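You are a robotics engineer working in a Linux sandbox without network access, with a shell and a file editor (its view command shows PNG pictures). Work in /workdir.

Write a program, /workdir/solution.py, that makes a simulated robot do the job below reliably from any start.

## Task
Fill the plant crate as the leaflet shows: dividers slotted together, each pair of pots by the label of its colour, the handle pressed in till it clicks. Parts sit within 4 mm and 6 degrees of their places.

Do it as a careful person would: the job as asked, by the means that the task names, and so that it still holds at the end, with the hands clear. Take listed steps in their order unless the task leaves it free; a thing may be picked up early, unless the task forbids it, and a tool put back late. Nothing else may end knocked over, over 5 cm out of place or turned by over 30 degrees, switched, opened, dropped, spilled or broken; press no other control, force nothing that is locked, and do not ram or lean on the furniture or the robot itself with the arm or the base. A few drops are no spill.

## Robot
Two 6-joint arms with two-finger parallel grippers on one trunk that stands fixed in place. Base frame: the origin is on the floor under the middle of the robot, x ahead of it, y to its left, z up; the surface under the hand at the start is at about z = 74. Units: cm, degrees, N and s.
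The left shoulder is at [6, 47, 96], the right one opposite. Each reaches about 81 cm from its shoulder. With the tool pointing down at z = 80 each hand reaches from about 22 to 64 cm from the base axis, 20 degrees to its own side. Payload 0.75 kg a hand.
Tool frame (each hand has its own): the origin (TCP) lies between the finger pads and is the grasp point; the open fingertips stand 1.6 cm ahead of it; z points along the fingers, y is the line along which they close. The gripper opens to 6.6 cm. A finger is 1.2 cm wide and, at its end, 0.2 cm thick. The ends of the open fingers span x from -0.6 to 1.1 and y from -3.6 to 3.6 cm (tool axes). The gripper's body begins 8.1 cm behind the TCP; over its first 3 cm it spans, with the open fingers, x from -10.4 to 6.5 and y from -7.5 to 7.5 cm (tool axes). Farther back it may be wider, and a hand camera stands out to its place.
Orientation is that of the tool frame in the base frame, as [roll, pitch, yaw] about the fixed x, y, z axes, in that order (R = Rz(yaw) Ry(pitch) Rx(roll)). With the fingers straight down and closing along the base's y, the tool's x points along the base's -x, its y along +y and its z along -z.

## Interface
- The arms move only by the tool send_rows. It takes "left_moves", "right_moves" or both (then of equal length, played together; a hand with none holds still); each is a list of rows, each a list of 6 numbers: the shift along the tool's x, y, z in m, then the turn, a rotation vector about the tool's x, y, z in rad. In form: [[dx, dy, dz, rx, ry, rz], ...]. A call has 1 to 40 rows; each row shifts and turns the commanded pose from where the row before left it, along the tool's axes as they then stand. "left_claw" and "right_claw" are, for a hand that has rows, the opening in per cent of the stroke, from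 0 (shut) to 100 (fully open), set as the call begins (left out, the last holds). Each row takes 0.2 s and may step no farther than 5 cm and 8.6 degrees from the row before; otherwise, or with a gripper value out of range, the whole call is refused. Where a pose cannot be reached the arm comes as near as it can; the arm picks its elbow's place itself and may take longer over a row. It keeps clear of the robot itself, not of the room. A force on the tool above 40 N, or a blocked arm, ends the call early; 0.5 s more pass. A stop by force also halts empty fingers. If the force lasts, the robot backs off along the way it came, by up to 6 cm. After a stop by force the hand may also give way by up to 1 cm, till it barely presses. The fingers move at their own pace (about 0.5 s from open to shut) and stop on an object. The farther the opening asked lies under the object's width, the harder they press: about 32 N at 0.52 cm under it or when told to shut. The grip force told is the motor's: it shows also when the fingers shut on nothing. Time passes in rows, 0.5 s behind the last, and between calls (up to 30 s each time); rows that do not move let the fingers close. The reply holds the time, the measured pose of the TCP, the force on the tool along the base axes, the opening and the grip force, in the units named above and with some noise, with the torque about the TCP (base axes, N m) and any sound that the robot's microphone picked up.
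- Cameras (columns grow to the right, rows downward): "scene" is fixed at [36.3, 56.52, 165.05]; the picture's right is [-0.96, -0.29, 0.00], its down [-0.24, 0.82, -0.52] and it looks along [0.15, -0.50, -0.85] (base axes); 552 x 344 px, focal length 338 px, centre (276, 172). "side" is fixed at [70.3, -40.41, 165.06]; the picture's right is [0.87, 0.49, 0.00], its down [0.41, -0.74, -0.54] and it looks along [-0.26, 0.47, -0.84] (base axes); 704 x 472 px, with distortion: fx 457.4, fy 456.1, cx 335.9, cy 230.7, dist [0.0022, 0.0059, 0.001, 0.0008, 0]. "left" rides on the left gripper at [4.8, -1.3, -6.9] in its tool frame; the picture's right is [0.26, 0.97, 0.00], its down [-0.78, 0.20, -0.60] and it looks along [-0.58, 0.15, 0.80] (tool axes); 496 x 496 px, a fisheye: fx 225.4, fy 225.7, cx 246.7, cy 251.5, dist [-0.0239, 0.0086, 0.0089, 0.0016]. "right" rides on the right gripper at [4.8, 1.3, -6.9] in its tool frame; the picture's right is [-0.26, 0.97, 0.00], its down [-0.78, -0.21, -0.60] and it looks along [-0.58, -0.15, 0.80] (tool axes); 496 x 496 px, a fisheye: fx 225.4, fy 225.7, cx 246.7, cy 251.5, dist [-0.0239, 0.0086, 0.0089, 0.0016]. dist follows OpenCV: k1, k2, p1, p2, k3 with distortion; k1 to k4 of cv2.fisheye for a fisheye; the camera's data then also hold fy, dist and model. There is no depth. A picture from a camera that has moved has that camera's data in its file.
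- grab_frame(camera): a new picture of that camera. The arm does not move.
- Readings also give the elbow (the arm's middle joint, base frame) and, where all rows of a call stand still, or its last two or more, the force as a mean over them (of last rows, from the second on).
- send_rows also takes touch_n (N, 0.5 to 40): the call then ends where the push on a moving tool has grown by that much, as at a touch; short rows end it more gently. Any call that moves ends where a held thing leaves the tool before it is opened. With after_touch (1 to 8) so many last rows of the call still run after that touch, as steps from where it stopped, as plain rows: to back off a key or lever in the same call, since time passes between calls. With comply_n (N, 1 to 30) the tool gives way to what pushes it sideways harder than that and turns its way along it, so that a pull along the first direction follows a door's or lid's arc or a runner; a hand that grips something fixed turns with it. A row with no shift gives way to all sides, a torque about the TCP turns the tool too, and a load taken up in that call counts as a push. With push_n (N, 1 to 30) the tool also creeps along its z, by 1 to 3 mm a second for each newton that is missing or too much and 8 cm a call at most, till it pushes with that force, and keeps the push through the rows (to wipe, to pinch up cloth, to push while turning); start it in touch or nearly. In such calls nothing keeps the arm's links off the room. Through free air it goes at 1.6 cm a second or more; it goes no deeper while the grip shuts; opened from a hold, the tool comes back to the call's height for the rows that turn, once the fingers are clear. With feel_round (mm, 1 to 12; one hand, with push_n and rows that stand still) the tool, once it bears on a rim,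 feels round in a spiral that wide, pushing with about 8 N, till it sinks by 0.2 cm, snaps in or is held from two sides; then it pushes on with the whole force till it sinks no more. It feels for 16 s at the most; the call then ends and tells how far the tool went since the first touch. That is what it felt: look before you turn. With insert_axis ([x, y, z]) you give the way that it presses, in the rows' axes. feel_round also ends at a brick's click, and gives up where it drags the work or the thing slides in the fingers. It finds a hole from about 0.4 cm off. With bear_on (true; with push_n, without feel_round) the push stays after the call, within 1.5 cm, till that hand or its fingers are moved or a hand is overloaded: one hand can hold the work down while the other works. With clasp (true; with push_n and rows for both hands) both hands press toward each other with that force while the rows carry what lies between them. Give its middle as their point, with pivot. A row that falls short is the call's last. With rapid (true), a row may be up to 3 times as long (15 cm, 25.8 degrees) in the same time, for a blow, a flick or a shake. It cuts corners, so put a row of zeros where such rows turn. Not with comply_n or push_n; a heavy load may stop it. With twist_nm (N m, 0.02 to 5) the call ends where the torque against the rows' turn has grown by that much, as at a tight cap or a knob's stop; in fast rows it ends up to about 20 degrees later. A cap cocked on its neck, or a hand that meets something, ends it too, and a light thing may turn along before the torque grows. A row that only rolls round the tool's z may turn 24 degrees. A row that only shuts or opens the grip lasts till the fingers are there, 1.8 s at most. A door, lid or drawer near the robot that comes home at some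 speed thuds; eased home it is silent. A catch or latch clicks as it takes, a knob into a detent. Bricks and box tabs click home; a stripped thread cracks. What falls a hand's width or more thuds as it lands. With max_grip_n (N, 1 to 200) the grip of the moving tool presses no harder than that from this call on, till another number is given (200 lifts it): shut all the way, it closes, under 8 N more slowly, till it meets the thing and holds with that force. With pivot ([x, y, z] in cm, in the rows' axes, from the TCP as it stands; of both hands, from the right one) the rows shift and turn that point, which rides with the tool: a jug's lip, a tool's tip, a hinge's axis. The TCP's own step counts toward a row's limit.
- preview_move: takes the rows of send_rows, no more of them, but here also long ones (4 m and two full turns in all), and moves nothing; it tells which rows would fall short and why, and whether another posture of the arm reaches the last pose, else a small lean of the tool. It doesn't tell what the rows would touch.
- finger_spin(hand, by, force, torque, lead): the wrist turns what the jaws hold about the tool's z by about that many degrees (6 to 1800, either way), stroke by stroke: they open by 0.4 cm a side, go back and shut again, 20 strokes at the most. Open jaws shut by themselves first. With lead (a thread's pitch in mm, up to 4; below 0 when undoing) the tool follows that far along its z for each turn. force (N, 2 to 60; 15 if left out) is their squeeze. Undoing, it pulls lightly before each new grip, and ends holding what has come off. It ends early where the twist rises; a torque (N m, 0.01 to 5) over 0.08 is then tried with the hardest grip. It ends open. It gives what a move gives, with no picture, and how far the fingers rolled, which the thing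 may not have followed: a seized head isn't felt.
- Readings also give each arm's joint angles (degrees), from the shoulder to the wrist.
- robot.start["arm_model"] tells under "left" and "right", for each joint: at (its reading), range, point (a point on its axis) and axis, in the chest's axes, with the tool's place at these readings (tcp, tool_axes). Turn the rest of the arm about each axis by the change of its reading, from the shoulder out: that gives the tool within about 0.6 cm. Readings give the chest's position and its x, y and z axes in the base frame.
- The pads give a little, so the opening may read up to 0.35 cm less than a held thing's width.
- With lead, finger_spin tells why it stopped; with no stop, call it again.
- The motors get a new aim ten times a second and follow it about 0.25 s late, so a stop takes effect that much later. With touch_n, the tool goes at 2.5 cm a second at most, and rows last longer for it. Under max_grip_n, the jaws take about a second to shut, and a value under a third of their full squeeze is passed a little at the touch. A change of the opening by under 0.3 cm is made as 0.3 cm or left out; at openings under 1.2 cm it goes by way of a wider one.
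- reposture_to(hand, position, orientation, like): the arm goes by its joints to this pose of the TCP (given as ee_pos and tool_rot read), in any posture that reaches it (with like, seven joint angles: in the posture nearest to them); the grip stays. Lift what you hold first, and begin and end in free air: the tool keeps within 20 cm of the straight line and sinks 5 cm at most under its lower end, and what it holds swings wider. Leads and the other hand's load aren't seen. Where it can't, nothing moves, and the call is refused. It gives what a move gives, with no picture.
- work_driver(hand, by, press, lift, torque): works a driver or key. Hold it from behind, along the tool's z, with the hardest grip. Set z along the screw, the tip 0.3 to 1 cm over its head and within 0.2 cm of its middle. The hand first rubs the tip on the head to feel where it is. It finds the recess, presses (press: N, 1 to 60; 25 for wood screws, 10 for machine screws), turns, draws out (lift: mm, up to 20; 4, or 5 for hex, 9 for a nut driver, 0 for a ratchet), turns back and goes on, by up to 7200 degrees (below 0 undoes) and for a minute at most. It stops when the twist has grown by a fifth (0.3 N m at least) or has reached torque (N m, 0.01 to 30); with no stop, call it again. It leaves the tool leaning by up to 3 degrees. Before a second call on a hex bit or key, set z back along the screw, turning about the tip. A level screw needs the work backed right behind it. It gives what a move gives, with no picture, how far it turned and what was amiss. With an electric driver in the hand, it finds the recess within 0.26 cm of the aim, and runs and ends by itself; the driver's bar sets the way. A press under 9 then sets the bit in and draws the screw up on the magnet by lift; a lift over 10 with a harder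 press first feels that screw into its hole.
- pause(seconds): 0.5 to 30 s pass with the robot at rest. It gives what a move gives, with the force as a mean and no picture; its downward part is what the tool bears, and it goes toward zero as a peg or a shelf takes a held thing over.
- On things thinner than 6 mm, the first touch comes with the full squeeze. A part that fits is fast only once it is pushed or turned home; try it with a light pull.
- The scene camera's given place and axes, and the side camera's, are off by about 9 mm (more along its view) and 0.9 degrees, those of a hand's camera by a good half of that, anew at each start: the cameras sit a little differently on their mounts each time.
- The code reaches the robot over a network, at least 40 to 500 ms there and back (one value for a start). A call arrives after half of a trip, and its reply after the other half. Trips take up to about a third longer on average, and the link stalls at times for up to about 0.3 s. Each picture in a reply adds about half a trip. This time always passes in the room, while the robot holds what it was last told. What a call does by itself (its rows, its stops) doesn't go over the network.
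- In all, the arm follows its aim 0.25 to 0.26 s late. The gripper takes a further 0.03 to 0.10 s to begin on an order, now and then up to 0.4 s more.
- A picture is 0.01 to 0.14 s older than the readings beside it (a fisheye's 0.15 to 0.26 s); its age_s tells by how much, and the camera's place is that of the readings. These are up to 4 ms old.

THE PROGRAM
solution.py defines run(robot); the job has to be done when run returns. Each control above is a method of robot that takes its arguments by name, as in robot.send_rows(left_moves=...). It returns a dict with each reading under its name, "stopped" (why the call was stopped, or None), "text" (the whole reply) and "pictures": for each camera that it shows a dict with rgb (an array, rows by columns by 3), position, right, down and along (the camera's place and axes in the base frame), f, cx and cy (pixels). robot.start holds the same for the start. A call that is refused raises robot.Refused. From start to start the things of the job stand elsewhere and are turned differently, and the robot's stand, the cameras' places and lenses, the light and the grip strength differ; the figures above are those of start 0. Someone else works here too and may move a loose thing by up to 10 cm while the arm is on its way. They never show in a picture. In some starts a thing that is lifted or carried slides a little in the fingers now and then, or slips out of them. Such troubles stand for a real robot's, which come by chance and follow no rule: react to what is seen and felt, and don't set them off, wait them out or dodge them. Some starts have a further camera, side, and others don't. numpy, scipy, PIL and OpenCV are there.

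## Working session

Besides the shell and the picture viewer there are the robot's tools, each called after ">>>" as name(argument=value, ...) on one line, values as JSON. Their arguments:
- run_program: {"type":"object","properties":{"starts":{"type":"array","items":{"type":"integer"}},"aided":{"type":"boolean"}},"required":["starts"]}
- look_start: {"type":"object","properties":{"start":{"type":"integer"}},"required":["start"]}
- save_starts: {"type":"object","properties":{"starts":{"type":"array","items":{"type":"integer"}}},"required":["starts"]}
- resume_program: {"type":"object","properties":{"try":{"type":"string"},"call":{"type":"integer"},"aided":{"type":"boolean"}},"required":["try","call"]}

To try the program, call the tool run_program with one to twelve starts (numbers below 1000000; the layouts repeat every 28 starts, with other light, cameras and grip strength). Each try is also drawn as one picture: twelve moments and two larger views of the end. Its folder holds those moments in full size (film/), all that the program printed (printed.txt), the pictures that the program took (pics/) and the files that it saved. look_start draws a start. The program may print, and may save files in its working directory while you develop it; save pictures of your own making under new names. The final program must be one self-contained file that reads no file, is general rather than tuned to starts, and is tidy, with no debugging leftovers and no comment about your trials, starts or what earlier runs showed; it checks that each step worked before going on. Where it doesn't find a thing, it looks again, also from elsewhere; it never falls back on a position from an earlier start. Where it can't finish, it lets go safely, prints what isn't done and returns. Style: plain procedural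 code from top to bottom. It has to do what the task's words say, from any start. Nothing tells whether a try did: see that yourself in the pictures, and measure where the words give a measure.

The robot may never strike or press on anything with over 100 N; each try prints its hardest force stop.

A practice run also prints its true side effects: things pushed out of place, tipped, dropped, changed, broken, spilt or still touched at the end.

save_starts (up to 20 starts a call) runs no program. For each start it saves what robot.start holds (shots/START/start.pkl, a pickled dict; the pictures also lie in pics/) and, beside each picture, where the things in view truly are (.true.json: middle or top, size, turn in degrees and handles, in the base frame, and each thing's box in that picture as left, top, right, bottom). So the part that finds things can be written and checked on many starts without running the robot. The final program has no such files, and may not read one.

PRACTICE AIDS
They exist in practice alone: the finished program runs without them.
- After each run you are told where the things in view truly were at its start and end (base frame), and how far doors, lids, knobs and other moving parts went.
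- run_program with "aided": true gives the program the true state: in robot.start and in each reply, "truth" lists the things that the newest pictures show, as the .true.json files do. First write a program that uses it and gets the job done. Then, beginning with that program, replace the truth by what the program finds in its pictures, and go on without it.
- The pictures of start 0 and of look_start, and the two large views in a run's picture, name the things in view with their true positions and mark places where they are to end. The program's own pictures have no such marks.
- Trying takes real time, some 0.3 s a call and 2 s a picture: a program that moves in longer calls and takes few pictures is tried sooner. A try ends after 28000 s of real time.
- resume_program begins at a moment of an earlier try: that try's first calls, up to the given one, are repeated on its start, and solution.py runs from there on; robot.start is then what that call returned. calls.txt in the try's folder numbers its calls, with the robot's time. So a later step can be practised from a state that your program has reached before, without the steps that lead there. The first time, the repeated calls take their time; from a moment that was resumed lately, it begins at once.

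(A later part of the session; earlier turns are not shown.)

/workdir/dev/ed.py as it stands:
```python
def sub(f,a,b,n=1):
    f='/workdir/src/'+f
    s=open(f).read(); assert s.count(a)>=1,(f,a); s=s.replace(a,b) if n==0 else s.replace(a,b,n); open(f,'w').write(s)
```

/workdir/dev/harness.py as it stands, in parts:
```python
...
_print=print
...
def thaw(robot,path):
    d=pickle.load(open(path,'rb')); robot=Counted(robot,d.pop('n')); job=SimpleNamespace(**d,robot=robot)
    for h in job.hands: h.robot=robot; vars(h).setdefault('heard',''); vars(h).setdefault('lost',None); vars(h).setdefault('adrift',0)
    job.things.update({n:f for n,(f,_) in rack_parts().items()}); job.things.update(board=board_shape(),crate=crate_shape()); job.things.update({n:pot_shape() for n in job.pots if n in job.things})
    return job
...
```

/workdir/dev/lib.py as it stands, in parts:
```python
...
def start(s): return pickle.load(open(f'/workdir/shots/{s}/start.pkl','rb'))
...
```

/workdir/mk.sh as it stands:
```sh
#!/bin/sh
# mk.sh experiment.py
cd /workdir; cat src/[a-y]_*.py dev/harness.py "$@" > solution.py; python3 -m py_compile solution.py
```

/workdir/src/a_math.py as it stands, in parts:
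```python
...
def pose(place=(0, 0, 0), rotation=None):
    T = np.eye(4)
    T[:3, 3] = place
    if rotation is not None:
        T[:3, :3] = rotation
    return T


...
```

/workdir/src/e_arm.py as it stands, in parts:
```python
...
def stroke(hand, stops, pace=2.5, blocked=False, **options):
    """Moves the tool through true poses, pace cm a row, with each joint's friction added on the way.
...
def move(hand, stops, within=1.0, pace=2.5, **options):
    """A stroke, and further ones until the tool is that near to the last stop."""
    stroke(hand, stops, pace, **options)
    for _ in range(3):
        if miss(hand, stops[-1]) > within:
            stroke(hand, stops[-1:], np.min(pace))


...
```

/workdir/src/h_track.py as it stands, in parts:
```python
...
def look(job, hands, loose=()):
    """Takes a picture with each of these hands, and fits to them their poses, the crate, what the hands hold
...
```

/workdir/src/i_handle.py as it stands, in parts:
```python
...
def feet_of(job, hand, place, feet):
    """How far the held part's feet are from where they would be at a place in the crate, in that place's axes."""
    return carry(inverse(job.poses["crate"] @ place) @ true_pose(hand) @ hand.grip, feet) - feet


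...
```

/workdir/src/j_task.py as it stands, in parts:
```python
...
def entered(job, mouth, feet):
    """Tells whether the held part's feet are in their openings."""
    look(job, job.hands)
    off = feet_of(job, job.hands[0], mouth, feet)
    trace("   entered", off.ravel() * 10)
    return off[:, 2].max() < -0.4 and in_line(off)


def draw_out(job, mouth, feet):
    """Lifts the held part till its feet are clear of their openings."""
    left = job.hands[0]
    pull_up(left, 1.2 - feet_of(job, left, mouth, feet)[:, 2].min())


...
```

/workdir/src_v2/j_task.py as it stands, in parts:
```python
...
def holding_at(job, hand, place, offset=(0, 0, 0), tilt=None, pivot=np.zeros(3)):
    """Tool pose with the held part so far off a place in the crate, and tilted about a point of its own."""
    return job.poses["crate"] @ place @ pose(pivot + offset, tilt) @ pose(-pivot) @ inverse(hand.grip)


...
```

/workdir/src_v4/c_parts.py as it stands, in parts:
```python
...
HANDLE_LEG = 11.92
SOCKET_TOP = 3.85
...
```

```bash
cd /workdir; cat src/j_task.py
```

```text
# ---------------------------------------------------------------- grasps and seats

CELLS = [(colour, pose((x, y, FLOOR))) for colour, y in ROWS.items() for x in (3.3, -3.3)]
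SOCKET_DEPTH = 2.2
POT_WIDTH = 4.42
NARROW = 5.8


def short_grasp(lean):
    return fingertips_at((0, 2.0, 0.9), facing(-90, lean))


def long_grasp(lean):
    return fingertips_at((0, 5.2, 1.35), facing(-90, lean))


def label_grasp(lean):
    return fingertips_at((0, lean / 50 - 0.2, 5.6 + lean / 24), facing(-90, lean))


def wall_grasp(lean):
    return fingertips_at((-6.96, min(5.0, lean / 3), RIM - 1.6), facing(-90, lean))


def handle_grasp(lean):
    return pose((0, 1.0, HANDLE_BAR), turn(y=-lean) @ facing(-90, -4)) @ pose((-0.28, 0, -0.2))


def press_grasp(lean):
    """The fingertips astride the handle's bar."""
    return pose((0, 0, HANDLE_BAR + 0.85), facing(-90, lean)) @ pose((-0.775 if lean > 0 else 0.2, 0, -TIP))


def pot_grasp(lean):
    return pose((0, 0, 3.9), facing(0, lean)) @ pose((-0.2, 0, -0.8))


def short_seat(y):
    return pose((0, y, FLOOR), turn(z=90))


def label_seat(colour):
    return pose((6.97, ROWS[colour], FLOOR))


def turned_to(hand, T, yaw=0.0):
    """An upright pot's pose, turned so that its x points away from the hand's shoulder, or by yaw beside that."""
    away = T[:2, 3] - hand.points[SHOULDER, :2]
    return pose(T[:3, 3], turn(z=np.degrees(np.arctan2(away[1], away[0])) + yaw - heading(T)) @ T[:3, :3])


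# ---------------------------------------------------------------- pots


def upright(job, name):
    return job.poses[name][2, 2] > 0.9


def pot_stays(job, name):
    level = pose((0, 0, 2.2), job.poses[name][:3, :3].T @ job.poses["board"][:3, :3])
    return stays(job, name, (0.6, 0.6, 0.02), (0.05, 0.05, 0.1 if upright(job, name) else 8), level)


def room_for(job, name, T, gap):
    """How much room the open gripper has on its way to the pose T at a pot."""
    return clearance(job, np.vstack([carry(backed(T, back), gripper_points(gap)) for back in (0, 1, 2.5, 4.5)]), [name])


def hand_for(job, name):
    """The hand that handles a pot: the right one, unless it is a long way off and the left one is nearer."""
    left, right = (np.linalg.norm(job.poses[name][:3, 3] - hand.points[SHOULDER]) for hand in job.hands)
    return job.hands[not (right > 71.5 and left < right)]


def seek_pot(job, hand, name):
    """Finds a pot afresh, beginning over the place where it was last."""
    last = turned_to(hand, pose((*job.poses[name][:2, 3], BOARD_TOP)))
    forget(job, name)
    travel(job, hand, [reachable(hand, last @ backed(pot_grasp(15), 13), REACH)], gap=STROKE)
    look(job, [hand])
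    gather_pots(job)


def pick_pot(job, hand, name, place):
    """Takes an upright pot by its rim, with a lean that also reaches that place, from a side that leaves room."""
    gap, options = NARROW if from_crate(job.poses["crate"], job.poses[name][:3, 3]) < 1 else STROKE, []
    for yaw in range(-105, 106, 15):
        T = turned_to(hand, job.poses[name], yaw)
        lean = best_lean(hand, pot_grasp, [T, place], 10)
        cramped = max(0, 0.7 - room_for(job, name, T @ pot_grasp(lean), gap))
        options.append((abs(yaw) / 3 + abs(lean - 10) + 60 * (cramped + overreach(hand, T @ pot_grasp(lean))), T, lean))
    _, job.poses[name], lean = min(options, key=lambda option: option[0])
    job.seats.pop(name, None)
    take(job, hand, name, pot_grasp(lean), pot_stays, gap, POT_WIDTH, SOFT_GRIP, 8.5)


def lying_grasps(job, hand, name):
    """The roomiest grasps within reach on a pot that lies on its side, those that suit standing it up first."""
    options = []
    for slant, roll, flip in product(range(40, 126, 7), (0, -12, 12, -24, 24), (0, 1)):
        grasp = pose(rotation=turn(z=roll + 180 * flip)) @ pot_grasp(-slant if flip else slant)
        T = job.poses[name] @ grasp
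        if attainable(hand, T) and attainable(hand, backed(T, 4.5)):
            room = min(1.2, room_for(job, name, T, NARROW))
            options.append((abs(slant - 47) + abs(roll) + 10 * flip, room, grasp))
    enough = max([0.3] + [room for _, room, _ in options]) - 0.3
    return [grasp for _, room, grasp in sorted(options, key=lambda option: option[0]) if room > enough]


def way_to_right(job, hand, name):
    """A grasp on a fallen pot and a free place for it: upright, or failing that on its side, plant to the shoulder."""
    grasps, shoulder = lying_grasps(job, hand, name), hand.points[SHOULDER]
    spots = free_spots(job, hand, shoulder + 66 * unit(job.poses[name][:3, 3] - shoulder), [name], 5)
    for stance, yaws in ((np.eye(4), (0, -30, 30, -60, 60, -90, 90, -120, 120)), (lying((0, 0, 0), 180), (0, -25, 25, -50, 50))):
        for grasp, spot, yaw in product(grasps[:12], spots[::1 + len(spots) // 6], yaws):
            place = turned_to(hand, pose(spot, job.poses["board"][:3, :3]), yaw) @ stance
            T = place @ grasp
            if attainable(hand, T) and attainable(hand, raised(T, 7)) and room_for(job, name, T, NARROW) > 1.2:
                return grasp, place
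    hand.lost = name
    raise Trouble("a pot lies where the hand can't stand it up")


def stand_pots_up(job):
    """Sees to it that all six pots are known and upright."""
    for _ in range(6):
        if len(job.pots) < 6:
            gather_pots(job)
        name = next((name for name in job.pots if not upright(job, name)), None)
        if name is None:
            return
        hand = hand_for(job, name)
        grasp, place = way_to_right(job, hand, name)
        take(job, hand, name, grasp, pot_stays, NARROW, POT_WIDTH, SOFT_GRIP, 8.5)
        set_down(job, hand, place, NARROW)
        seek_pot(job, hand, name)
    raise Trouble("a pot doesn't stay upright")


def standing_place(job, hand, name, near, goal=None):
    """The nearest free place for a pot that is also out of the crate's way to its goal."""
    for spot in free_spots(job, hand, near, [name], 5):
        if goal is None or from_way(job, goal, spot) > 6:
            return turned_to(hand, pose(spot, job.poses["board"][:3, :3]))
    raise Trouble("there is no room for a pot beside the crate")


def park_pot(job, name, goal):
    """Takes a pot out of the crate's way."""
    hand = hand_for(job, name)
    place = standing_place(job, hand, name, job.poses[name][:3, 3], goal)
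    pick_pot(job, hand, name, place)
    set_down(job, hand, place, STROKE)
    if look(job, [hand], [pot_stays(job, name)])[name] < 0.4:
        hand.lost = name
        raise Trouble("a pot didn't stay where it was set down")


def pot_for(job, index):
    """The pot for a cell: each goes by its colour, and one that is in a cell keeps it."""
    names = list(job.pots)
    merit = [[job.pots[name][list(ROWS).index(colour)] / (job.pots[name].sum() + 5)
              + 0.3 * (np.linalg.norm((job.poses["crate"] @ cell - job.poses[name])[:3, 3]) < 2)
              for name in names] for colour, cell in CELLS]
    return names[linear_sum_assignment(merit, maximize=True)[1][index]]


def pot_error(job, name, cell):
    return np.linalg.norm(off_seat(job, name, cell, np.zeros(3))[:2]) if name in job.seats else np.inf


def plant_pot(job, index):
    cell = CELLS[index][1]
    stand_pots_up(job)
    name = pot_for(job, index)
    if pot_error(job, name, cell) < 0.27:
        return
    hand = job.hands[1] if name in job.seats else hand_for(job, name)
    seat = inverse(job.poses["crate"]) @ turned_to(hand, job.poses["crate"] @ cell)
    pick_pot(job, hand, name, job.poses["crate"] @ raised(seat, 3))
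    travel(job, hand, [holding_at(job, hand, seat, (0, 0, 3.6))], 7.5)
    look(job, [hand])
    for _ in range(3):
        move(hand, [holding_at(job, hand, seat, (0, 0, 0.4))], 0.2, 0.8)
        look(job, [hand])
        off = feet_of(job, hand, seat, np.zeros(3))
        trace("   pot over", off * 10)
        if np.linalg.norm(off[:2]) < 0.18:
            break
    if np.linalg.norm(off) > 1.2:
        raise Trouble("a pot doesn't go into its cell")
    stroke(hand, [holding_at(job, hand, seat, (0, 0, -0.15))], 0.3, True)
    leave_in(job, hand, NARROW, [hand], (0.3, 0.3, 0.05), 0.3)
    trace(name, "seated", step_between(seat, job.seats[name]) * MM)
    if pot_error(job, name, cell) > 0.27:
        raise Trouble("a pot stands off the middle of its cell")


def check_pots(job):
    """Looks at all six pots in the crate, and sets right those that have been pushed."""
    right = job.hands[1]
    stand_pots_up(job)
    make_way(job, right)
    travel(job, right, [turned_to(right, job.poses["crate"]) @ pose((-4, 0, 14), facing(0, 10))], gap=STROKE)
    look(job, [right], [seated(job, name, (0.15, 0.15, 0.03), 0.2) for name in job.pots if name in job.seats])
    trace("pots", [round(10 * pot_error(job, pot_for(job, k), cell), 1) for k, (_, cell) in enumerate(CELLS)])
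    for index, (_, cell) in enumerate(CELLS):
        if pot_error(job, pot_for(job, index), cell) > 0.31:
            plant_pot(job, index)


# ---------------------------------------------------------------- the crate


def from_crate(crate, points):
    """How far these points are from the crate's walls and sockets, seen from above."""
    local = np.abs(carry(inverse(crate), points))[..., :2]
    return np.min([np.linalg.norm(np.maximum(local - half, 0), axis=-1) for half in ((7.5, 10.8), (1.4, 13))], axis=0)


def from_way(job, goal, points):
    """How far these points are from the area that the crate sweeps on its way to the goal."""
    step = step_between(job.poses["crate"], goal)
    return np.min([from_crate(nudge(job.poses["crate"], step * part), points) for part in np.linspace(0, 1, 12)], axis=0)


def awkwardness(job, crate):
    """How much the hands must lean to fill the crate at this pose; up to 1 is fine."""
    left, right = job.hands
    need = max(stretch(left, crate @ short_seat(-3.3) @ short_grasp(26)),
               stretch(left, crate @ label_seat("yellow") @ label_grasp(34)),
               stretch(right, turned_to(right, crate @ CELLS[0][1]) @ pot_grasp(30)))
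    return max(0.6, 1 + (need - REACH) / 9)


def work_place(job):
    """Pose of the crate on the board at which the arms reach all that goes into it without much lean."""
    board, best = job.poses["board"], (np.inf, None)
    rack = carry(board, [(x, RACK_Y - 10.5, 0) for x in (-12, -11, -10, 5)])
    pots = np.array([job.poses[name][:3, 3] for name in job.pots])
    toil = np.array([0.4 if hand_for(job, name) is job.hands[0] else 0.04 for name in job.pots])
    for x in np.arange(-9.5, 2, 0.5):
        for y in np.arange(-10, 7, 0.5):
            for yaw in (0, 4, 8, 12):
                crate = board @ pose((x, y, 0), turn(z=yaw))
                way = np.linalg.norm(crate[:2, 3] - job.poses["crate"][:2, 3])
                cost = awkwardness(job, crate) + 0.005 * way + 0.002 * yaw + 0.03 * max(0, -8 - x + yaw / 6)
                if cost < best[0] and from_crate(crate, rack).min() > 1.0:
                    cost += toil[from_way(job, crate, pots) < 4].sum()
                    best = min(best, (cost, crate), key=lambda option: option[0])
    return best[1]


def shift_crate(job):
    """Draws the crate by its near wall to where both arms reach it well."""
    left, right = job.hands
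    stand_pots_up(job)
    goal = work_place(job)
    for name in list(job.pots):
        if from_way(job, goal, job.poses[name][:3, 3]) < 4:
            park_pot(job, name, goal)
    make_way(job, left, goal)
    grasp = wall_grasp(best_lean(left, wall_grasp, [job.poses["crate"], goal]))
    travel(job, left, [raised(job.poses["crate"] @ grasp, 4.5)], gap=3.6)
    expected = job.poses["crate"]
    look(job, [left, right])
    if np.abs(step_between(expected, job.poses["crate"])).max() > 1:
        raise Trouble("the crate has been moved")
    move(left, [raised(job.poses["crate"] @ grasp, 2.5), job.poses["crate"] @ grasp], 0.35, 1.0)
    set_gap(left, 0, max_grip_n=HARD_GRIP)
    trace("   gap", left.gap)
    if abs(left.gap - 1.05) < 0.25:
        grip = inverse(true_pose(left)) @ job.poses["crate"]
        stroke(left, [raised(true_pose(left), 0.3), raised(goal, 0.3) @ inverse(grip), goal @ inverse(grip)],
               [0.3, 1.2, 0.3], True)
        now = inverse(job.poses["board"]) @ true_pose(left) @ grip
        job.poses["crate"] = job.poses["board"] @ pose((*now[:2, 3], 0), turn(z=heading(now)))
    let_go(job, left, 3.6)
    look(job, [left, right])
    trace("crate at", step_between(goal, job.poses["crate"]) * DEG, awkwardness(job, goal), awkwardness(job, job.poses["crate"]))
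    if awkwardness(job, job.poses["crate"]) > max(0.9, awkwardness(job, goal) + 0.15):
        raise Trouble("the crate didn't come within reach")


# ---------------------------------------------------------------- dividers, labels and handle


def fetch(job, name, mouth, grasp_at, lean, width, gap, tip=0.0):
    """Takes a part from where it stands and brings it over its opening in the crate."""
    left, right = job.hands
    if left.holds != name:
        tip = pose(rotation=turn(y=tip))
        places = [raised(job.poses[name] @ tip, 3), job.poses["crate"] @ raised(mouth, 0.6)]
        take(job, left, name, grasp_at(best_lean(left, grasp_at, places, lean)), racked, gap, width, HARD_GRIP, tip=tip)
        pull_up(left, 3.4)
    travel(job, left, [holding_at(job, left, mouth, (0, 0, 2.0))])
    look(job, [left, right])
    checkpoint(job)


def in_line(off):
    return (np.abs(off[:, :2]) < (0.3, 0.4)).all()


def entered(job, mouth, feet):
    """Tells whether the held part's feet are in their openings."""
    look(job, job.hands)
    off = feet_of(job, job.hands[0], mouth, feet)
    trace("   entered", off.ravel() * 10)
    return off[:, 2].max() < -0.4 and in_line(off)


def draw_out(job, mouth, feet):
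    """Lifts the held part till its feet are clear of their openings."""
    left = job.hands[0]
    pull_up(left, 1.2 - feet_of(job, left, mouth, feet)[:, 2].min())


def tip_in(job, mouth, feet, edge, sway, effort):
    """Tilts the held plate, sets its low edge down short of the opening, slides it across and to and fro
    so that it drops in, and stands it up."""
    left, side = job.hands[0], np.sign(edge)
    pivot, tilt = np.array([edge, 0, 0]), turn(y=15 * side)
    move(left, [holding_at(job, left, mouth, (-0.25 * side, 0, 0.6), tilt=tilt, pivot=pivot)], 0.25, 1.0)
    look(job, job.hands)
    trace("   hover", feet_of(job, left, mouth, feet + pivot).ravel() * 10)
    way = [(-0.22, 0, 0.3, 0, 0), (-0.22, 0, 0, 0, 0.8), (0.05, 0, 0, 2.2, 1.2), (0.05, sway, -0.1, 1.5, 1.6),
           (0.05, -sway, -0.1, 1.2, 1.8)]
    stops = [holding_at(job, left, mouth, (x * side, y, z), (across * side * effort, 0, -down * effort), tilt, pivot)
             for x, y, z, across, down in way]
    stops.append(holding_at(job, left, mouth, (0, 0, -0.6), (0.5 * side, 0, -2)))
    stroke(left, stops, [0.3, 0.25, 0.2, 0.25, 0.25, 0.4], True)
    return entered(job, mouth, feet)


def lower_plate(job, seat, feet):
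    """Lowers the held plate, wiggling it where it catches. Tells whether it reached its seat."""
    left, wiggle = job.hands[0], []
    for attempt in range(4):
        way = wiggle + [(0, 0, 0)]
        stroke(left, [holding_at(job, left, seat, offset, (0, 0, -1.5 - attempt)) for offset in way], 0.3, True)
        look(job, job.hands)
        off = feet_of(job, left, seat, feet)
        trace("   lowered", off.ravel() * 10)
        if not in_line(off) or off[:, 2].min() < -0.45:
            break
        if off[:, 2].max() < 0.3 and off[:, 2].mean() < 0.17:
            return True
        size, depth = 0.2 + 0.05 * attempt, off[:, 2].mean() - 0.2
        wiggle = [(x * size, y * size, depth) for x, y in ((0, 1), (0, -1), (1, 0), (-1, 0), (1, 1), (-1, -1))]
    return False


def fit_plate(job, name, seat, feet, edge, sway):
    """Brings the held divider or label into its seat and leaves it there."""
    mouth = raised(seat, RIM - FLOOR)
    for attempt in range(5):
        if tip_in(job, mouth, feet, edge, sway, 1 + 0.2 * attempt) and lower_plate(job, seat, feet):
            break
        draw_out(job, mouth, feet)
    else:
        raise Trouble(f"the {name} doesn't go in")
    leave_in(job, job.hands[0], 2.0, job.hands, (0.07, 0.07, 0.2), 1.0)
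    trace(name, "seated", step_between(seat, job.seats[name]) * MM)
    if off_seat(job, name, seat, feet)[:, 2].mean() > 0.27:
        raise Trouble(f"the {name} stands too high")


def fit_divider(job, name, seat, grasp_at, half, edge, tip=0.0):
    fetch(job, name, raised(seat, RIM - FLOOR), grasp_at, 10, 0.33, 2.4, tip)
    fit_plate(job, name, seat, np.array([(0, half, 0), (0, -half, 0)]), edge, 0.3)


def fit_label(job, colour):
    name, seat = job.labels[colour], label_seat(colour)
    fetch(job, name, raised(seat, RIM - FLOOR), label_grasp, 16, 0.22, 2.4)
    fit_plate(job, name, seat, np.zeros((1, 3)), -0.145, 0.0)


def fit_handle(job):
    """Stands the handle in its sockets."""
    left, right = job.hands
    mouth, feet = pose((0, 0, SOCKET_TOP)), np.array([(0, HANDLE_LEG, 0), (0, -HANDLE_LEG, 0)])
    fetch(job, "handle", mouth, handle_grasp, 15, 1.72, 4.5)
    for _ in range(5):
        for _ in range(3):
            move(left, [holding_at(job, left, mouth, (0, 0, 0.5))], 0.15, 0.5)
            look(job, job.hands)
            trace("   hover", feet_of(job, left, mouth, feet).ravel() * 10)
            if np.abs(feet_of(job, left, mouth, feet)[:, :2]).max() < 0.2:
                break
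        stroke(left, [holding_at(job, left, mouth, (0, 0, -1.1))], 0.25, True)
        if entered(job, mouth, feet):
            break
        draw_out(job, mouth, feet)
    else:
        raise Trouble("the handle doesn't go into its sockets")
    left.heard = ""
    stroke(left, [holding_at(job, left, mouth, (0, 0, -SOCKET_DEPTH), (0, 0, -2))], 0.4, True)
    look(job, job.hands)
    leave_in(job, left, 4.5, job.hands, 0.15, 1.0)
    trace("handle seated", step_between(raised(mouth, -SOCKET_DEPTH), job.seats["handle"]) * MM)
    if off_seat(job, "handle", mouth, feet)[:, 2].max() > -1:
        raise Trouble("the handle doesn't stand in both sockets")


def press_handle(job):
    """Presses on the handle's bar, harder and harder, till it clicks."""
    left, right = job.hands
    if "snap" in left.heard:
        return
    grasp = press_grasp(best_lean(left, press_grasp, [raised(job.poses["handle"], 2)], 5))
    move(left, [raised(job.poses["handle"] @ grasp, 2)], 0.5, 1.5, gap=1.1)
    look(job, job.hands, [seated(job, "handle", 0.1, 0.7)])
    move(left, [raised(job.poses["handle"] @ grasp, 0.4)], 0.2, 0.6)
    stroke(left, [raised(job.poses["handle"] @ grasp, -0.3)], 0.3, True)
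    top, start = command_for(left, left.read, left.joints), left.read
    for force in range(12, 45, 6):
        reply = send(left, [pushing(left, top, (0, 0, -force + less)) for less in (4, 2, 0, 0)])
        trace("   press", force, step_between(start, left.read) * MM, reply["left_contact_force"], left.gap)
        if "snap" in left.heard or reply["short"] or left.read[2, 3] < start[2, 3] - 2:
            break
    send(left, [pushing(left, top, (0, 0, -force / 2)), top])
    left.aim = start
    stroke(left, [raised(true_pose(left), 4)], 1.5)
    look(job, job.hands, [seated(job, "handle", 0.15, 1.0)])
    trace("handle pressed", step_between(pose((0, 0, SOCKET_TOP - SOCKET_DEPTH)), job.seats["handle"]) * MM, left.heard)
    if "snap" not in left.heard:
        raise Trouble("the handle hasn't clicked")


def label_colours(job):
    """Which label has which colour; two have to be seen clearly."""
    head = np.array([(0, y, z) for y in np.linspace(-1.6, 1.6, 7) for z in (6.8, 7.4, 8.0)])
    names, votes, left = [name for name in job.things if name.startswith("label")], 0, job.hands[0]
    for along, yaw in ((27, 0), (33, -20), (24, 20), (30, 0)):
        votes = votes + np.array([tint_of(job, job.views, carry(job.poses[name], head),
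                                          ({key: job.things[key] for key in job.things if key != name}, job.poses))
                                  for name in names])
        trace("label votes", votes.round().tolist())
        rows, colours = linear_sum_assignment(votes, maximize=True)
        if np.median(votes[rows, colours]) > 8:
            return {list(ROWS)[colour]: name for name, colour in zip(names, colours)}
        travel(job, left, [lookout(job, left, along, yaw) @ pose((6, 0, 0))])
        look(job, [left], [racked(job, name) for name in names])
    raise Trouble("the labels' colours can't be told")
```

```bash
cd /workdir; ls runs | tail -30; cat dev/x15.py; cat dev/sum.sh; cat dev/ed.py
```

```text
031_start2
031_start4
031_start5
031_start7
032_start10
032_start11
032_start13
032_start15
032_start16
032_start4
032_start6
032_start7
032_start8
032_start9
033_start4
034_start9
035_start11
035_start15
035_start17
035_start18
035_start19
035_start22
035_start23
035_start25
035_start4
035_start9
036_start4
037_start18
038_start4
039_start18

def feel_in(job, mouth, feet, radius):
    left = job.hands[0]
    circles = [(r * np.cos(a), r * np.sin(a), -0.5)
               for a, r in zip(np.linspace(0, 4 * np.pi, 17), np.linspace(0.2, radius, 17))]
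    stroke(left, [holding_at(job, left, mouth, offset) for offset in [(0, 0, -0.2), *circles, (0, 0, -0.7)]], 0.25, True)
    return entered(job, mouth, feet)

def run(robot):
    t=robot.start['time']
    for d,n in (('035_start4',276),('035_start18',302)):
        line=[l for l in open(f'/workdir/runs/{d}/calls.txt') if l.startswith(f'{n} ')][0]
        if abs(float(line.split()[1])-t)<3: break
    job=thaw(robot,f'/workdir/runs/{d}/look_{n}.pkl'); left,right=job.hands
    mouth0, feet = pose((0, 0, SOCKET_TOP)), np.array([(0, HANDLE_LEG, 0), (0, -HANDLE_LEG, 0)])
    for x,y,a in ((0,0,0),(.15,0,0),(-.15,0,0),(0,.15,0),(0,-.15,0),(0,0,.7),(0,0,-.7),(0,0,0)):
        mouth=mouth0@pose((x,y,0),turn(z=a))
        move(left, [holding_at(job, left, mouth, (0, 0, 0.5))], 0.15, 0.5)
        look(job, job.hands)
        ok=feel_in(job,mouth,feet,0.45)
        _print((x,y,a),ok,feet_of(job,left,mouth0,feet).ravel()*10,np.degrees(rotvec((inverse(left.grasp)@inverse(left.grip))[:3,:3])))
        draw_out(job,mouth0,feet)
#!/bin/sh
# sum.sh run : the unusual lines of each log
for d in /workdir/runs/$1*; do echo "== $(basename $d)"; grep -E "TROUBLE|BINDS|SLIDE|STOP|KEY|CRATE|Stopped" $d/log.txt | grep -vE "heard snap|stops so far|KEY.*stopped in" | cut -c1-${2:-140} | head -${3:-30}; done
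def sub(f,a,b,n=1):
    f='/workdir/src/'+f
    s=open(f).read(); assert s.count(a)>=1,(f,a); s=s.replace(a,b) if n==0 else s.replace(a,b,n); open(f,'w').write(s)
```

```bash
cd /workdir; cp -r src src_v5; cat dev/t_lying.py; cat dev/lib.py; grep -hE "lowered|label . seated|divider seated" runs/035_start{9,11,4,17}/log.txt | cut -c1-120 | head -90
```

```text
from lib import *
import sys
job=job_at(sys.argv[1],sys.argv[2]); L,R=job.hands
print(job.poses['board'][:3,3],list(job.pots))
for place in ((2,-47,-1.2),(13,-33,0),(20,-25,-1.2),(-14,-36,0),(-8,-18,0),(10,0,0)):
  for yaw in range(0,360,45):
    job.poses['pot 6']=job.poses['board']@lying(np.array(place),yaw); t=time.time(); print(place,yaw,end=' ')
    h=hand_for(job,'pot 6')
    try:
        g,P=way_to_right(job,h,'pot 6'); T=job.poses['pot 6']@g
        print(h.name,'slant',np.degrees(np.arccos(-g[2,2])).round(),'room',round(room_for(job,'pot 6',T,NARROW),1),np.degrees(joints_for(h,T,h.zero)).round(),'->',carry(inverse(job.poses['board']),P[:3,3]).round(),'UP' if P[2,2]>.9 else 'lie',np.degrees(joints_for(h,P@g,h.zero)).round(),round(time.time()-t,1))
    except Trouble as e: print(e,round(time.time()-t,1))
import glob,pickle,json,os,time
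for _f in sorted(glob.glob('/workdir/src/[a-y]_*.py')): exec(compile(open(_f).read(),_f,'exec'))
np.set_printoptions(precision=2,suppress=True,linewidth=200)
def load(f):
    c=json.load(open(f[:-4]+'.json')); c['rgb']=cv2.imread(f)[:,:,::-1].copy(); return c
def cam_pose(c): return pose(c['position'],Rotation.from_matrix(np.array([c['right'],c['down'],c['along']]).T).as_matrix())
def truth(s):
    th={}
    for f in glob.glob(f'/workdir/shots/{s}/pics/*.true.json'):
        for t in json.load(open(f))['things']: th[(t['name'],tuple(t['centre']))]=t
    return list(th.values())
def start(s): return pickle.load(open(f'/workdir/shots/{s}/start.pkl','rb'))
def draw(pic,cam,things,poses,names=None,s=3):
    im=cv2.resize(pic['rgb'][:,:,::-1],None,fx=s,fy=s,interpolation=cv2.INTER_CUBIC)
    for n in names or things:
        if not len(things[n]['edges']): continue
        l=scan(pic,cam,n,things,poses,2)
        if l is None: continue
        o,t=nearest_edges(l['strength'])
        for (u,v),oo,tt in zip(l['uv'],o,t):
            cv2.circle(im,(int((u+.5)*s*16-8),int((v+.5)*s*16-8)),int(7*s),(0,255,0) if abs(oo)<.9 and tt>.3 else (0,0,255),-1,cv2.LINE_AA,4)
    return im
exec(compile(open('/workdir/dev/harness.py').read(),'harness','exec'))
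print=_print
def rundir(n): return sorted(glob.glob(f'/workdir/runs/{n}*'))[-1] if '_' not in n else sorted(glob.glob(f'/workdir/runs/{n.split("_")[0]}*_start{n.split("_")[1]}'))[-1]
def job_at(run,n): return thaw(SimpleNamespace(start=None,Refused=None),f'{rundir(run)}/look_{int(n):03d}.pkl')
   lowered [0.18 1.08 0.7  0.06 1.08 1.56]
first short divider seated [-1.58  0.62  0.25  0.43 -0.35 -0.25]
   lowered [-0.62  1.25  1.41 -0.81  1.25  1.86]
second short divider seated [-1.47 -0.31  0.51  0.12 -0.47 -0.39]
   lowered [-0.85 -1.02 -0.03 -0.53 -1.02  0.84]
long divider seated [ 1.01 -1.39  0.67 -0.06 -3.41  0.02]
   lowered [-0.53 -0.12  1.12]
label 2 seated [-0.45 -0.27  1.   -0.43 -0.03 -0.17]
   lowered [-0.72  0.63  0.82]
label 3 seated [-0.4   0.4  -0.43  0.13  0.31  0.08]
   lowered [-0.25  1.04 -0.23]
label 1 seated [-0.4   1.04  1.94 -0.22  0.1   0.38]
   lowered [-0.35  1.34  0.94 -0.47  1.34  0.83]
first short divider seated [-1.45 -0.56  1.39 -0.18  0.06 -0.22]
   lowered [0.3  1.01 1.23 0.03 1.02 2.09]
second short divider seated [-1.7   0.12  0.83 -0.36 -0.9  -0.28]
   lowered [0.01 1.31 1.21 0.37 1.31 0.63]
long divider seated [-0.17  1.25  0.81 -0.   -0.11 -0.27]
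   lowered [ 0.01 -1.32  0.77]
label 2 seated [ 0.32 -1.18  0.36 -0.55 -0.18 -0.53]
   lowered [-0.29 -0.33  0.71]
label 3 seated [-0.29 -0.5  -0.17 -0.31  0.07  0.07]
   lowered [-0.04 -0.17  0.87]
label 1 seated [ 0.16 -0.31 -0.16 -0.03  0.05  0.13]
   lowered [-0.34  1.42  0.72 -0.76  1.42  0.87]
first short divider seated [-1.26 -0.46  0.95 -0.06 -0.21 -0.44]
   lowered [-0.42  0.99  0.61 -0.65  0.99  1.31]
second short divider seated [-1.52  1.13  0.03  2.15 -0.31 -0.56]
   lowered [0.02 1.24 0.66 0.03 1.24 0.54]
long divider seated [-0.13  1.1   0.55 -0.26 -0.67 -0.36]
   lowered [0.23 0.21 0.25]
label 2 seated [ 0.01  0.12  0.32  0.16  0.02 -0.11]
   lowered [0.02 0.36 0.27]
label 3 seated [-0.36  0.12  0.13  0.11  0.21  0.38]
   lowered [-0.65  0.57  0.98]
label 1 seated [-0.68  0.2   0.1   0.01  0.25  0.24]
   lowered [-0.62  1.31  1.26 -0.77  1.31  1.47]
first short divider seated [-1.29 -0.74  1.13 -0.36  0.02 -0.14]
   lowered [-0.41  0.75  0.2  -0.07  0.76  2.15]
second short divider seated [-0.75 -0.12  0.98 -0.26 -0.75  0.06]
   lowered [0.08 1.36 1.03 0.33 1.36 0.6 ]
long divider seated [-0.18  1.29  0.69  0.04 -0.   -0.23]
   lowered [ 0.45 -0.45  4.51]
   lowered [-0.06 -0.27  1.31]
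label 2 seated [ 0.22 -0.5   0.31  0.27 -0.06 -0.3 ]
   lowered [ 0.65 -1.27  1.11]
label 3 seated [ 0.41 -1.47 -0.14 -0.49  0.06 -0.12]
   lowered [ 0.28 -0.12  1.23]
label 1 seated [ 0.12 -0.22 -0.2  -0.04 -1.43  0.27]
```

```bash
cd /workdir; for d in runs/035_*; do echo "== $d"; grep -hE "lowered|label . seated|TROUBLE" $d/log.txt | awk '/lowered/ && NF<=6 {print; next} /label/ {print} /TROUBLE/{print}' | cut -c1-100 | tr '\n' ';' | sed 's/  */ /g'; echo; done; grep -h "pot?" runs/03[0-5]_*/log.txt | awk '{print}' | head -0; ls runs/035_start9 | head -30; cat runs/035_start9/printed.txt | head
```

```text
== runs/035_start11
 lowered [ 0.01 -1.32 0.77];label 2 seated [ 0.32 -1.18 0.36 -0.55 -0.18 -0.53]; lowered [-0.29 -0.33 0.71];label 3 seated [-0.29 -0.5 -0.17 -0.31 0.07 0.07]; lowered [-0.04 -0.17 0.87];label 1 seated [ 0.16 -0.31 -0.16 -0.03 0.05 0.13];
== runs/035_start15
TROUBLE 118 a pot stands off the middle of its cell;TROUBLE 164 a pot stands off the middle of its cell; lowered [-0.08 -0.28 1.95]; lowered [ 0.7 -1.25 1.86]; lowered [-0.33 1.58 1.82]; lowered [-0.3 0.72 1.72]; lowered [ 0.44 -0.69 1.71]; lowered [ 0.03 -0.76 2.79]; lowered [ 0.4 -0.58 2.28]; lowered [-0.77 1.2 1.78]; lowered [ 0.81 -0.77 1.61];label 2 seated [ 0.52 -0.79 1.96 -0.73 -0.47 0.24]; lowered [-0.1 -1.09 1.37];label 3 seated [ 0.09 -1.33 -0.15 -0.66 0.02 -0.11]; lowered [ 0.34 -1.02 3.89]; lowered [ 0.8 -1.7 2.84]; lowered [-0.05 -0.36 2.6 ]; lowered [ 0.43 -1.41 2.68]; lowered [ 0.44 -1.5 2.49]; lowered [ 0.11 -0.46 2.54]; lowered [-0.5 -0.63 2.34]; lowered [ 0.07 -0.78 2.5 ]; lowered [ 0.78 -2.42 2.78]; lowered [ 0.07 -0.04 2.52]; lowered [-0.37 -0.37 2.14]; lowered [-0.65 0.33 1.92]; lowered [ 0.39 -1.68 2.52]; lowered [ 0.34 -0.72 2.49]; lowered [ 0.01 -0.9 2. ]; lowered [ 0.19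 -0.61 2.29];TROUBLE 405 the label 1 doesn't go in;TROUBLE 405 the label 1 doesn't go in; lowered [-0.23 -0.6 2.31]; lowered [-0.34 -0.57 2.06]; lowered [ 0.32 -0.05 2.24]; lowered [-0.77 0.56 1.82]; lowered [ 0.37 -1.34 2.68]; lowered [ 0.21 -0.58 2.18]; lowered [ 0.16 -0.87 2.1 ]; lowered [ 0.4 -0.9 2.14]; lowered [-0.15 -2.03 2.61]; lowered [ 0.23 -0.71 2. ]; lowered [ 0.29 -0.9 2.04]; lowered [-1.11 0.67 1.56];label 1 seated [-0.66 0.69 -0.88 0.65 0.31 0.34];
== runs/035_start17
TROUBLE 136 a pot stands off the middle of its cell; lowered [ 0.45 -0.45 4.51]; lowered [-0.06 -0.27 1.31];label 2 seated [ 0.22 -0.5 0.31 0.27 -0.06 -0.3 ]; lowered [ 0.65 -1.27 1.11];label 3 seated [ 0.41 -1.47 -0.14 -0.49 0.06 -0.12]; lowered [ 0.28 -0.12 1.23];label 1 seated [ 0.12 -0.22 -0.2 -0.04 -1.43 0.27];
== runs/035_start18
 lowered [ 0.03 -0.73 0.83];label 2 seated [-0.01 -1.11 0.55 -0.68 1.9 -0.07]; lowered [ 0.55 -0.61 0.95];label 3 seated [ 0.34 -0.85 0.04 -0.14 -0. 0.01]; lowered [ 0.5 -0.28 1.3 ];label 1 seated [ 0.14 -0.5 -0.26 -0.03 -1.33 0.87];
== runs/035_start19
TROUBLE 113 a pot stands off the middle of its cell;TROUBLE 143 a pot stands off the middle of its cell; lowered [ 0.15 -0.1 1.2 ];label 2 seated [ 0.26 -0.52 0.83 -0.09 0.03 0.18]; lowered [-0.13 -0.18 0.09];label 3 seated [ 0.21 -0.24 -0.68 -0.09 0.18 0.59]; lowered [ 0.06 -0.4 1.4 ];label 1 seated [ 0.56 -0.17 2.09 -0.54 0.01 0.07];
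== runs/035_start22
 lowered [-0.48 -1.18 1.58];label 2 seated [-0.02 -1.43 -0.08 0.02 0.27 -0.18]; lowered [ 0.7 -0.05 1.16];label 3 seated [ 0.46 -0.25 0.15 -0.13 -0.1 -0.02]; lowered [ 0.59 -0.21 1.75]; lowered [0.38 0.06 1.41];label 1 seated [ 0.58 -0.02 -0.33 0.23 -1.07 2. ];
== runs/035_start23
TROUBLE 15 the pot 2 is not where it was;TROUBLE 138 a pot stands off the middle of its cell; lowered [ 0.52 -0.56 1.66];label 2 seated [ 0.31 -0.7 2.09 -0.9 -0.3 -0.01]; lowered [-0.04 -0.19 0.97];label 3 seated [-0.04 -0.44 -0.06 -0.26 0.17 -0.03]; lowered [ 0.43 -1.56 2.75]; lowered [ 0.47 -1.38 2.1 ]; lowered [-0.65 -1.12 2.4 ]; lowered [ 0.38 -1.19 2.21]; lowered [-0.35 -1.1 1.76]; lowered [ 0.38 -1.18 2.16]; lowered [ 0.04 -1.79 2.24]; lowered [-0.69 -0.95 2.03]; lowered [ 0.2 -2.08 2.4 ]; lowered [ 0.45 -1.13 1.77]; lowered [-0.04 -1.17 1.94]; lowered [-0.4 -1.04 2.02]; lowered [ 0.11 -1.79 2.17]; lowered [ 0.02 -1.3 2. ]; lowered [-0.8 -0.54 1.92]; lowered [-0.61 -0.55 1.49];label 1 seated [-0.53 -0.6 -0.74 -0.28 0.19 -0.26];
== runs/035_start25
 lowered [ 0.73 -1.27 0.16];label 2 seated [ 0.42 -1.49 0.23 -0.24 -0.07 -0.01]; lowered [-0.9 -1.05 1.66];label 3 seated [-0.13 -1.07 0.15 -0.73 0.96 -0.03]; lowered [-0.94 0.51 2.34]; lowered [0.67 0.18 2.22]; lowered [ 0.03 -0.16 1.81]; lowered [0.24 0.12 2.12]; lowered [-0.77 0.47 1.65];label 1 seated [-0.4 0.38 -0.12 -0.28 0.38 -0.08];
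== runs/035_start4
 lowered [0.23 0.21 0.25];label 2 seated [ 0.01 0.12 0.32 0.16 0.02 -0.11]; lowered [0.02 0.36 0.27];label 3 seated [-0.36 0.12 0.13 0.11 0.21 0.38]; lowered [-0.65 0.57 0.98];label 1 seated [-0.68 0.2 0.1 0.01 0.25 0.24];
== runs/035_start9
TROUBLE 137 a pot stands off the middle of its cell;TROUBLE 166 a pot stands off the middle of its cell; lowered [-0.53 -0.12 1.12];label 2 seated [-0.45 -0.27 1. -0.43 -0.03 -0.17]; lowered [-0.72 0.63 0.82];label 3 seated [-0.4 0.4 -0.43 0.13 0.31 0.08]; lowered [-0.25 1.04 -0.23];label 1 seated [-0.4 1.04 1.94 -0.22 0.1 0.38];
calls.txt
film
film.png
log.txt
look_010.pkl
look_013.pkl
look_015.pkl
look_018.pkl
look_020.pkl
look_024.pkl
look_028.pkl
look_035.pkl
look_037.pkl
look_040.pkl
look_045.pkl
look_048.pkl
look_051.pkl
look_054.pkl
look_058.pkl
look_060.pkl
look_063.pkl
look_068.pkl
look_071.pkl
look_074.pkl
look_077.pkl
look_081.pkl
look_083.pkl
look_086.pkl
look_091.pkl
look_094.pkl
```

```bash
cd /workdir; for d in runs/03[0-5]_*; do echo "== $d"; awk '/STEP 15/{p=1} p' $d/log.txt | grep -E "hover|entered|TROUBLE|BINDS|handle seated" | cut -c1-100 | sed 's/  */ /g' | tr '\n' ';' | sed 's/entered/\n   -> entered/g' ; echo; done 2>/dev/null | cut -c1-260 | head -120
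```

```text
== runs/030_start26

== runs/031_start1
 hover [ 0.27 -0.6 4.94 0.23 -0.6 5.71]; 
   -> entered [ -0.2 1.11 -11.23 0.42 1.12 -12.74];handle seated [ 0.6 -0.46 1.09 -0.13 -0.24 -0.11];
== runs/031_start12
 hover [-0.03 -0.79 5.55 -1.04 -0.79 5.9 ]; 
   -> entered [ 0.5 1.1 -10.43 0.73 1.11 -11.58];handle seated [ 0.6 -0.02 1.18 0.08 -0.35 -0.18];
== runs/031_start2
 hover [-0.31 1.11 5.37 0.8 1.12 4.43]; 
   -> entered [ 0.61 1.12 -13.86 0.79 1.12 -15.42];handle seated [ 0.15 0.16 1.06 -0. -0.3 -0.13];
== runs/031_start4

== runs/031_start5
 hover [-0.68 0.88 4.57 -0.15 0.88 3.71]; 
   -> entered [ -0.29 0.93 -13.46 0.45 0.93 -14.83];handle seated [ 0.32 0. 1.2 -0.02 -0.16 0.07];
== runs/031_start7

== runs/032_start10
 hover [-0.02 2.29 6.03 -0.49 2.3 3.66]; hover [0.1 0.3 4.14 0.18 0.3 4.5 ]; 
   -> entered [ 0.63 0.92 -6.67 -3.25 1.08 1.12]; hover [-1.08 0.33 3.47 -1.67 0.33 4. ]; 
   -> entered [-3.3 -0.2 0.31 -1.72 -0.19 0.98]; hover [-1.5 1.1 4.02 -1.85 1.1 4.07]; 
   -> entered [ 0.27 0.76 -12.57 0.75 0.77 -10.49];handle seated [ 0.82 0.43 1.02 -0.19 -0.31 -0.2 ];
== runs/032_start11

== runs/032_start13
 hover [-2.12 -0.36 3.91 -1.24 -0.36 5.26]; hover [-1.63 0.64 4.96 -0.53 0.65 3.32]; 
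   -> entered [-2.63 0.87 0.16 -0.27 0.95 -5.4 ]; hover [0.15 0.05 8.92 0.99 0.05 9.08]; 
   -> entered [ -0.85 0.45 -11.48 -0.04 0.46 -11.81];handle seated [ 0.73 0.36 1.49 0.07 -0.23 0.2 ];
== runs/032_start15
 BINDS [-4.08 -4.25 6.14 0.07 1.08 -0.17]; hover [0.13 1.69 4.59 0.45 1.7 3.3 ]; 
   -> entered [ 1.17 -1.14 0.63 0.91 -1.13 -1.12]; hover [-0.28 -0.87 4.71 -0.78 -0.87 4.68]; 
   -> entered [ 2.03 0.61 -8.93 2.99 0.62 -10.01];handle seated [ 0.99 0.15 0.84 -0.17 -0.77 -0.25];
== runs/032_start16

== runs/032_start4

== runs/032_start6

== runs/032_start7
 hover [-1.91 -1.75 2.8 -1.08 -1.74 4.16]; 
   -> entered [ -0.27 0.24 -10.21 0.74 0.24 -11.06];handle seated [ 0.19 0.26 1.17 0.12 -0.4 0.13];
== runs/032_start8
 hover [-1.33 -2.58 4.81 -1.85 -2.57 7.01]; hover [-0.02 -0.39 6.14 0.67 -0.39 6.49]; 
   -> entered [ -0.58 0.93 -10.25 -0.04 0.93 -9.92];handle seated [ 0.26 0.31 0.81 -0.02 -0.2 0.02];
== runs/032_start9

== runs/033_start4

== runs/034_start9

== runs/035_start11
 hover [-0.7 -0.02 4.79 -1.12 -0.02 4.61]; 
   -> entered [ 0.31 0.25 -8.11 0.84 0.25 -9.61];handle seated [ 0.32 0.47 1.45 -0.02 -0.26 -0.15];
== runs/035_start15
 hover [0.27 0.51 4.55 1.13 0.52 4.21]; 
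   -> entered [ 1.11 0.95 -10.13 1.99 0.99 -13.91];handle seated [ 0.87 -0.05 -0.5 -0.12 -0.75 -0.01];
== runs/035_start17
 hover [-0.41 1.28 4.21 -0.85 1.29 2.82]; 
   -> entered [ 1.38 -2.73 0.69 0.43 -2.73 -0.68]; hover [3.63 1.25 4.28 4.42 1.25 3.75]; hover [-1.59 0.01 5.72 -1.48 0.01 5.44]; 
   -> entered [-1.63 -1.71 0.46 -2.85 -1.71 -0.41]; hover [-0.67 -2.55 6.43 -1.13 -2.55 7.02]; hover [-0.05 -0.08 3.47 0.06 -0.08 3.02]; 
   -> entered [ 2.01 1.32 -9.17 2.52 1.33 -11.59];handle seated [ 0.77 0.26 1.15 0.06 -0.23 0.07];
== runs/035_start18
 hover [ 2.27 -0.4 4.09 2.15 -0.4 4.42]; hover [-0.62 -1.09 5.79 -1.33 -1.09 5.61]; 
   -> entered [-0.86 -1.75 0.48 -2.29 -1.75 -0.33]; hover [-0.4 0.3 3.99 0.03 0.3 2.98]; 
   -> entered [ 0.08 0.51 -7.02 -0.91 0.59 -0.66]; hover [-0.01 -0.02 5.77 0.13 -0.02 6.53]; 
   -> entered [-0.69 -0.41 -1.18 -1.11 -0.4 0.76]; hover [-0.54 0.37 4.21 -0.96 0.37 4. ]; 
   -> entered [ 0.32 0.73 -7.25 1.74 0.74 -9.06];handle seated [ 0.85 0.23 -0.01 -0.04 -0.45 -0.09];
== runs/035_start19
 hover [-0.59 -2.74 4.43 -1.11 -2.73 5.77]; hover [0.49 0.02 5.05 1.16 0.02 5.14]; 
   -> entered [ 0.16 -0.01 -9.51 1.13 -0.01 -10.15];handle seated [ 0.65 -0.21 1.09 -0.14 -0.34 0.13];
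== runs/035_start22
 hover [0.38 0.08 5.29 1.84 0.08 5.11]; 
   -> entered [ -0.19 0.21 -10.58 0.57 0.23 -13.13];handle seated [ 0.64 -0.16 0.94 0.01 -0.42 -0.04];
== runs/035_start23
 hover [-1.73 -1.69 4.48 -1.94 -1.69 5.29]; 
   -> entered [ 0.18 1.15 -11.46 0.62 1.15 -13.02];handle seated [ 0.48 -0.49 1.22 -0.07 -0.31 -0.1 ];
== runs/035_start25
 hover [-0.7 0.22 6.51 -0.77 0.22 5.7 ]; 
   -> entered [ 0.26 1.08 -12.07 0.13 1.08 -12.59];handle seated [ 0.39 0.28 1.31 -0.12 -0.17 0.03];
== runs/035_start4
 hover [-1.26 2.36 1.99 0.36 2.38 -0.82]; hover [-1.19 1.16 4.9 -0.64 1.16 4.47]; 
   -> entered [-3.04 0.65 0.35 0.77 0.85 -8.87]; hover [-0.45 2.22 3.55 0.59 2.22 3.18]; hover [0.29 2.18 4.74 0.15 2.19 3.3 ]; hover [-0.95 1.24 4.55 -1.01 1.24 3.26]; 
   -> entered [-2.21 2. 0.33 -2.65 2. 0.14]; hover [-1.87 -0.07 5.46 -1.79 -0.07 5.27]; 
   -> entered [-3.52 1.1 0.39 -2.43 1.1 -0.02]; hover [-1.23 1.36 4.61 -0.72 1.36 4.45]; 
   -> entered [ 0.82 1.1 -11.45 1.41 1.1 -11.18];handle seated [ 1.72 -0.1 1.18 -0.21 -0.85 -0.46];
== runs/035_start9
 hover [0.31 0.05 4.87 0.44 0.05 5.13]; 
   -> entered [ -0.39 0.53 -12.86 -0.41 0.53 -11.98];handle seated [ 0.59 -0.05 1.34 -0.06 -0.25 -0.08];
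```

```bash
cd /workdir; for d in runs/035_start{17,4,18,15} runs/032_start{10,13,15}; do echo $d $(awk '/STEP 15/{p=1} p' $d/log.txt | grep -E "^checkpoint" | head -1) $(grep -E "handle pressed" $d/log.txt); done
cd dev; python3 - <<'E'
from ed import sub
sub('j_task.py',"""        if off[:, 2].max() < 0.3 and off[:, 2].mean() < 0.17:
            return True
""","""        if off[:, 2].max() < 0.42 and off[:, 2].mean() < (0.32 if attempt else 0.2):
            return True
""")
sub('j_task.py',"[:, 2].mean() > 0.27:","[:, 2].mean() > 0.33:")
E
cat > x16.py <<'E'

def run(robot):
    t=robot.start['time']
    for d,n in (('035_start4',276),('035_start18',302),('035_start17',NN17)):
        line=[l for l in open(f'/workdir/runs/{d}/calls.txt') if l.startswith(f'{n} ')][0]
        if abs(float(line.split()[1])-t)<3: break
    job=thaw(robot,f'/workdir/runs/{d}/look_{n}.pkl'); left,right=job.hands
    mouth, feet = pose((0, 0, SOCKET_TOP)), np.array([(0, HANDLE_LEG, 0), (0, -HANDLE_LEG, 0)])
    goal=np.array((0.07,0.05)); aim=goal
    for k in range(10):
        for j in range(4):
            move(left, [holding_at(job, left, mouth, (*aim, 0.4))], 0.12, 0.5)
            look(job, job.hands)
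            hov=feet_of(job, left, mouth, feet)
            if np.abs(hov[:, :2] - aim).max() < 0.13:
                break
        stroke(left, [holding_at(job, left, mouth, (*aim, -0.9))], 0.25, True)
        ok=entered(job, mouth, feet); off=feet_of(job,left,mouth,feet)
        _print(ok,j,aim*10,hov.ravel()*10,off.ravel()*10)
        aim=goal if ok else np.clip(aim + 0.4 * (goal - off[:, :2].mean(0)), -0.2, 0.25)
        draw_out(job,mouth,feet)
E
```

```text
runs/035_start17 checkpoint 281 handle pressed [ 0.52 0.25 0.01 0.03 -0.31 0.15] snap
runs/035_start4 checkpoint 276 handle pressed [ 1.13 0.06 -0.01 0. -0.57 -0.08] snap
runs/035_start18 checkpoint 302
runs/035_start15 checkpoint 487
runs/032_start10 checkpoint 274 handle pressed [ 0.98 -0.15 -0.02 -0.29 -0.4 -0.06] snap
runs/032_start13 checkpoint 300 handle pressed [ 1.46 0.34 0.31 0.07 -0.59 0.21] snap
runs/032_start15 checkpoint 300 handle pressed [ 0.65 -0.62 -0.18 -0.26 -0.46 -0.04] snap
```

```bash
cd /workdir; sed -i 's/NN17/281/' dev/x16.py; ./mk.sh dev/x16.py
```

```text
(no output)
```

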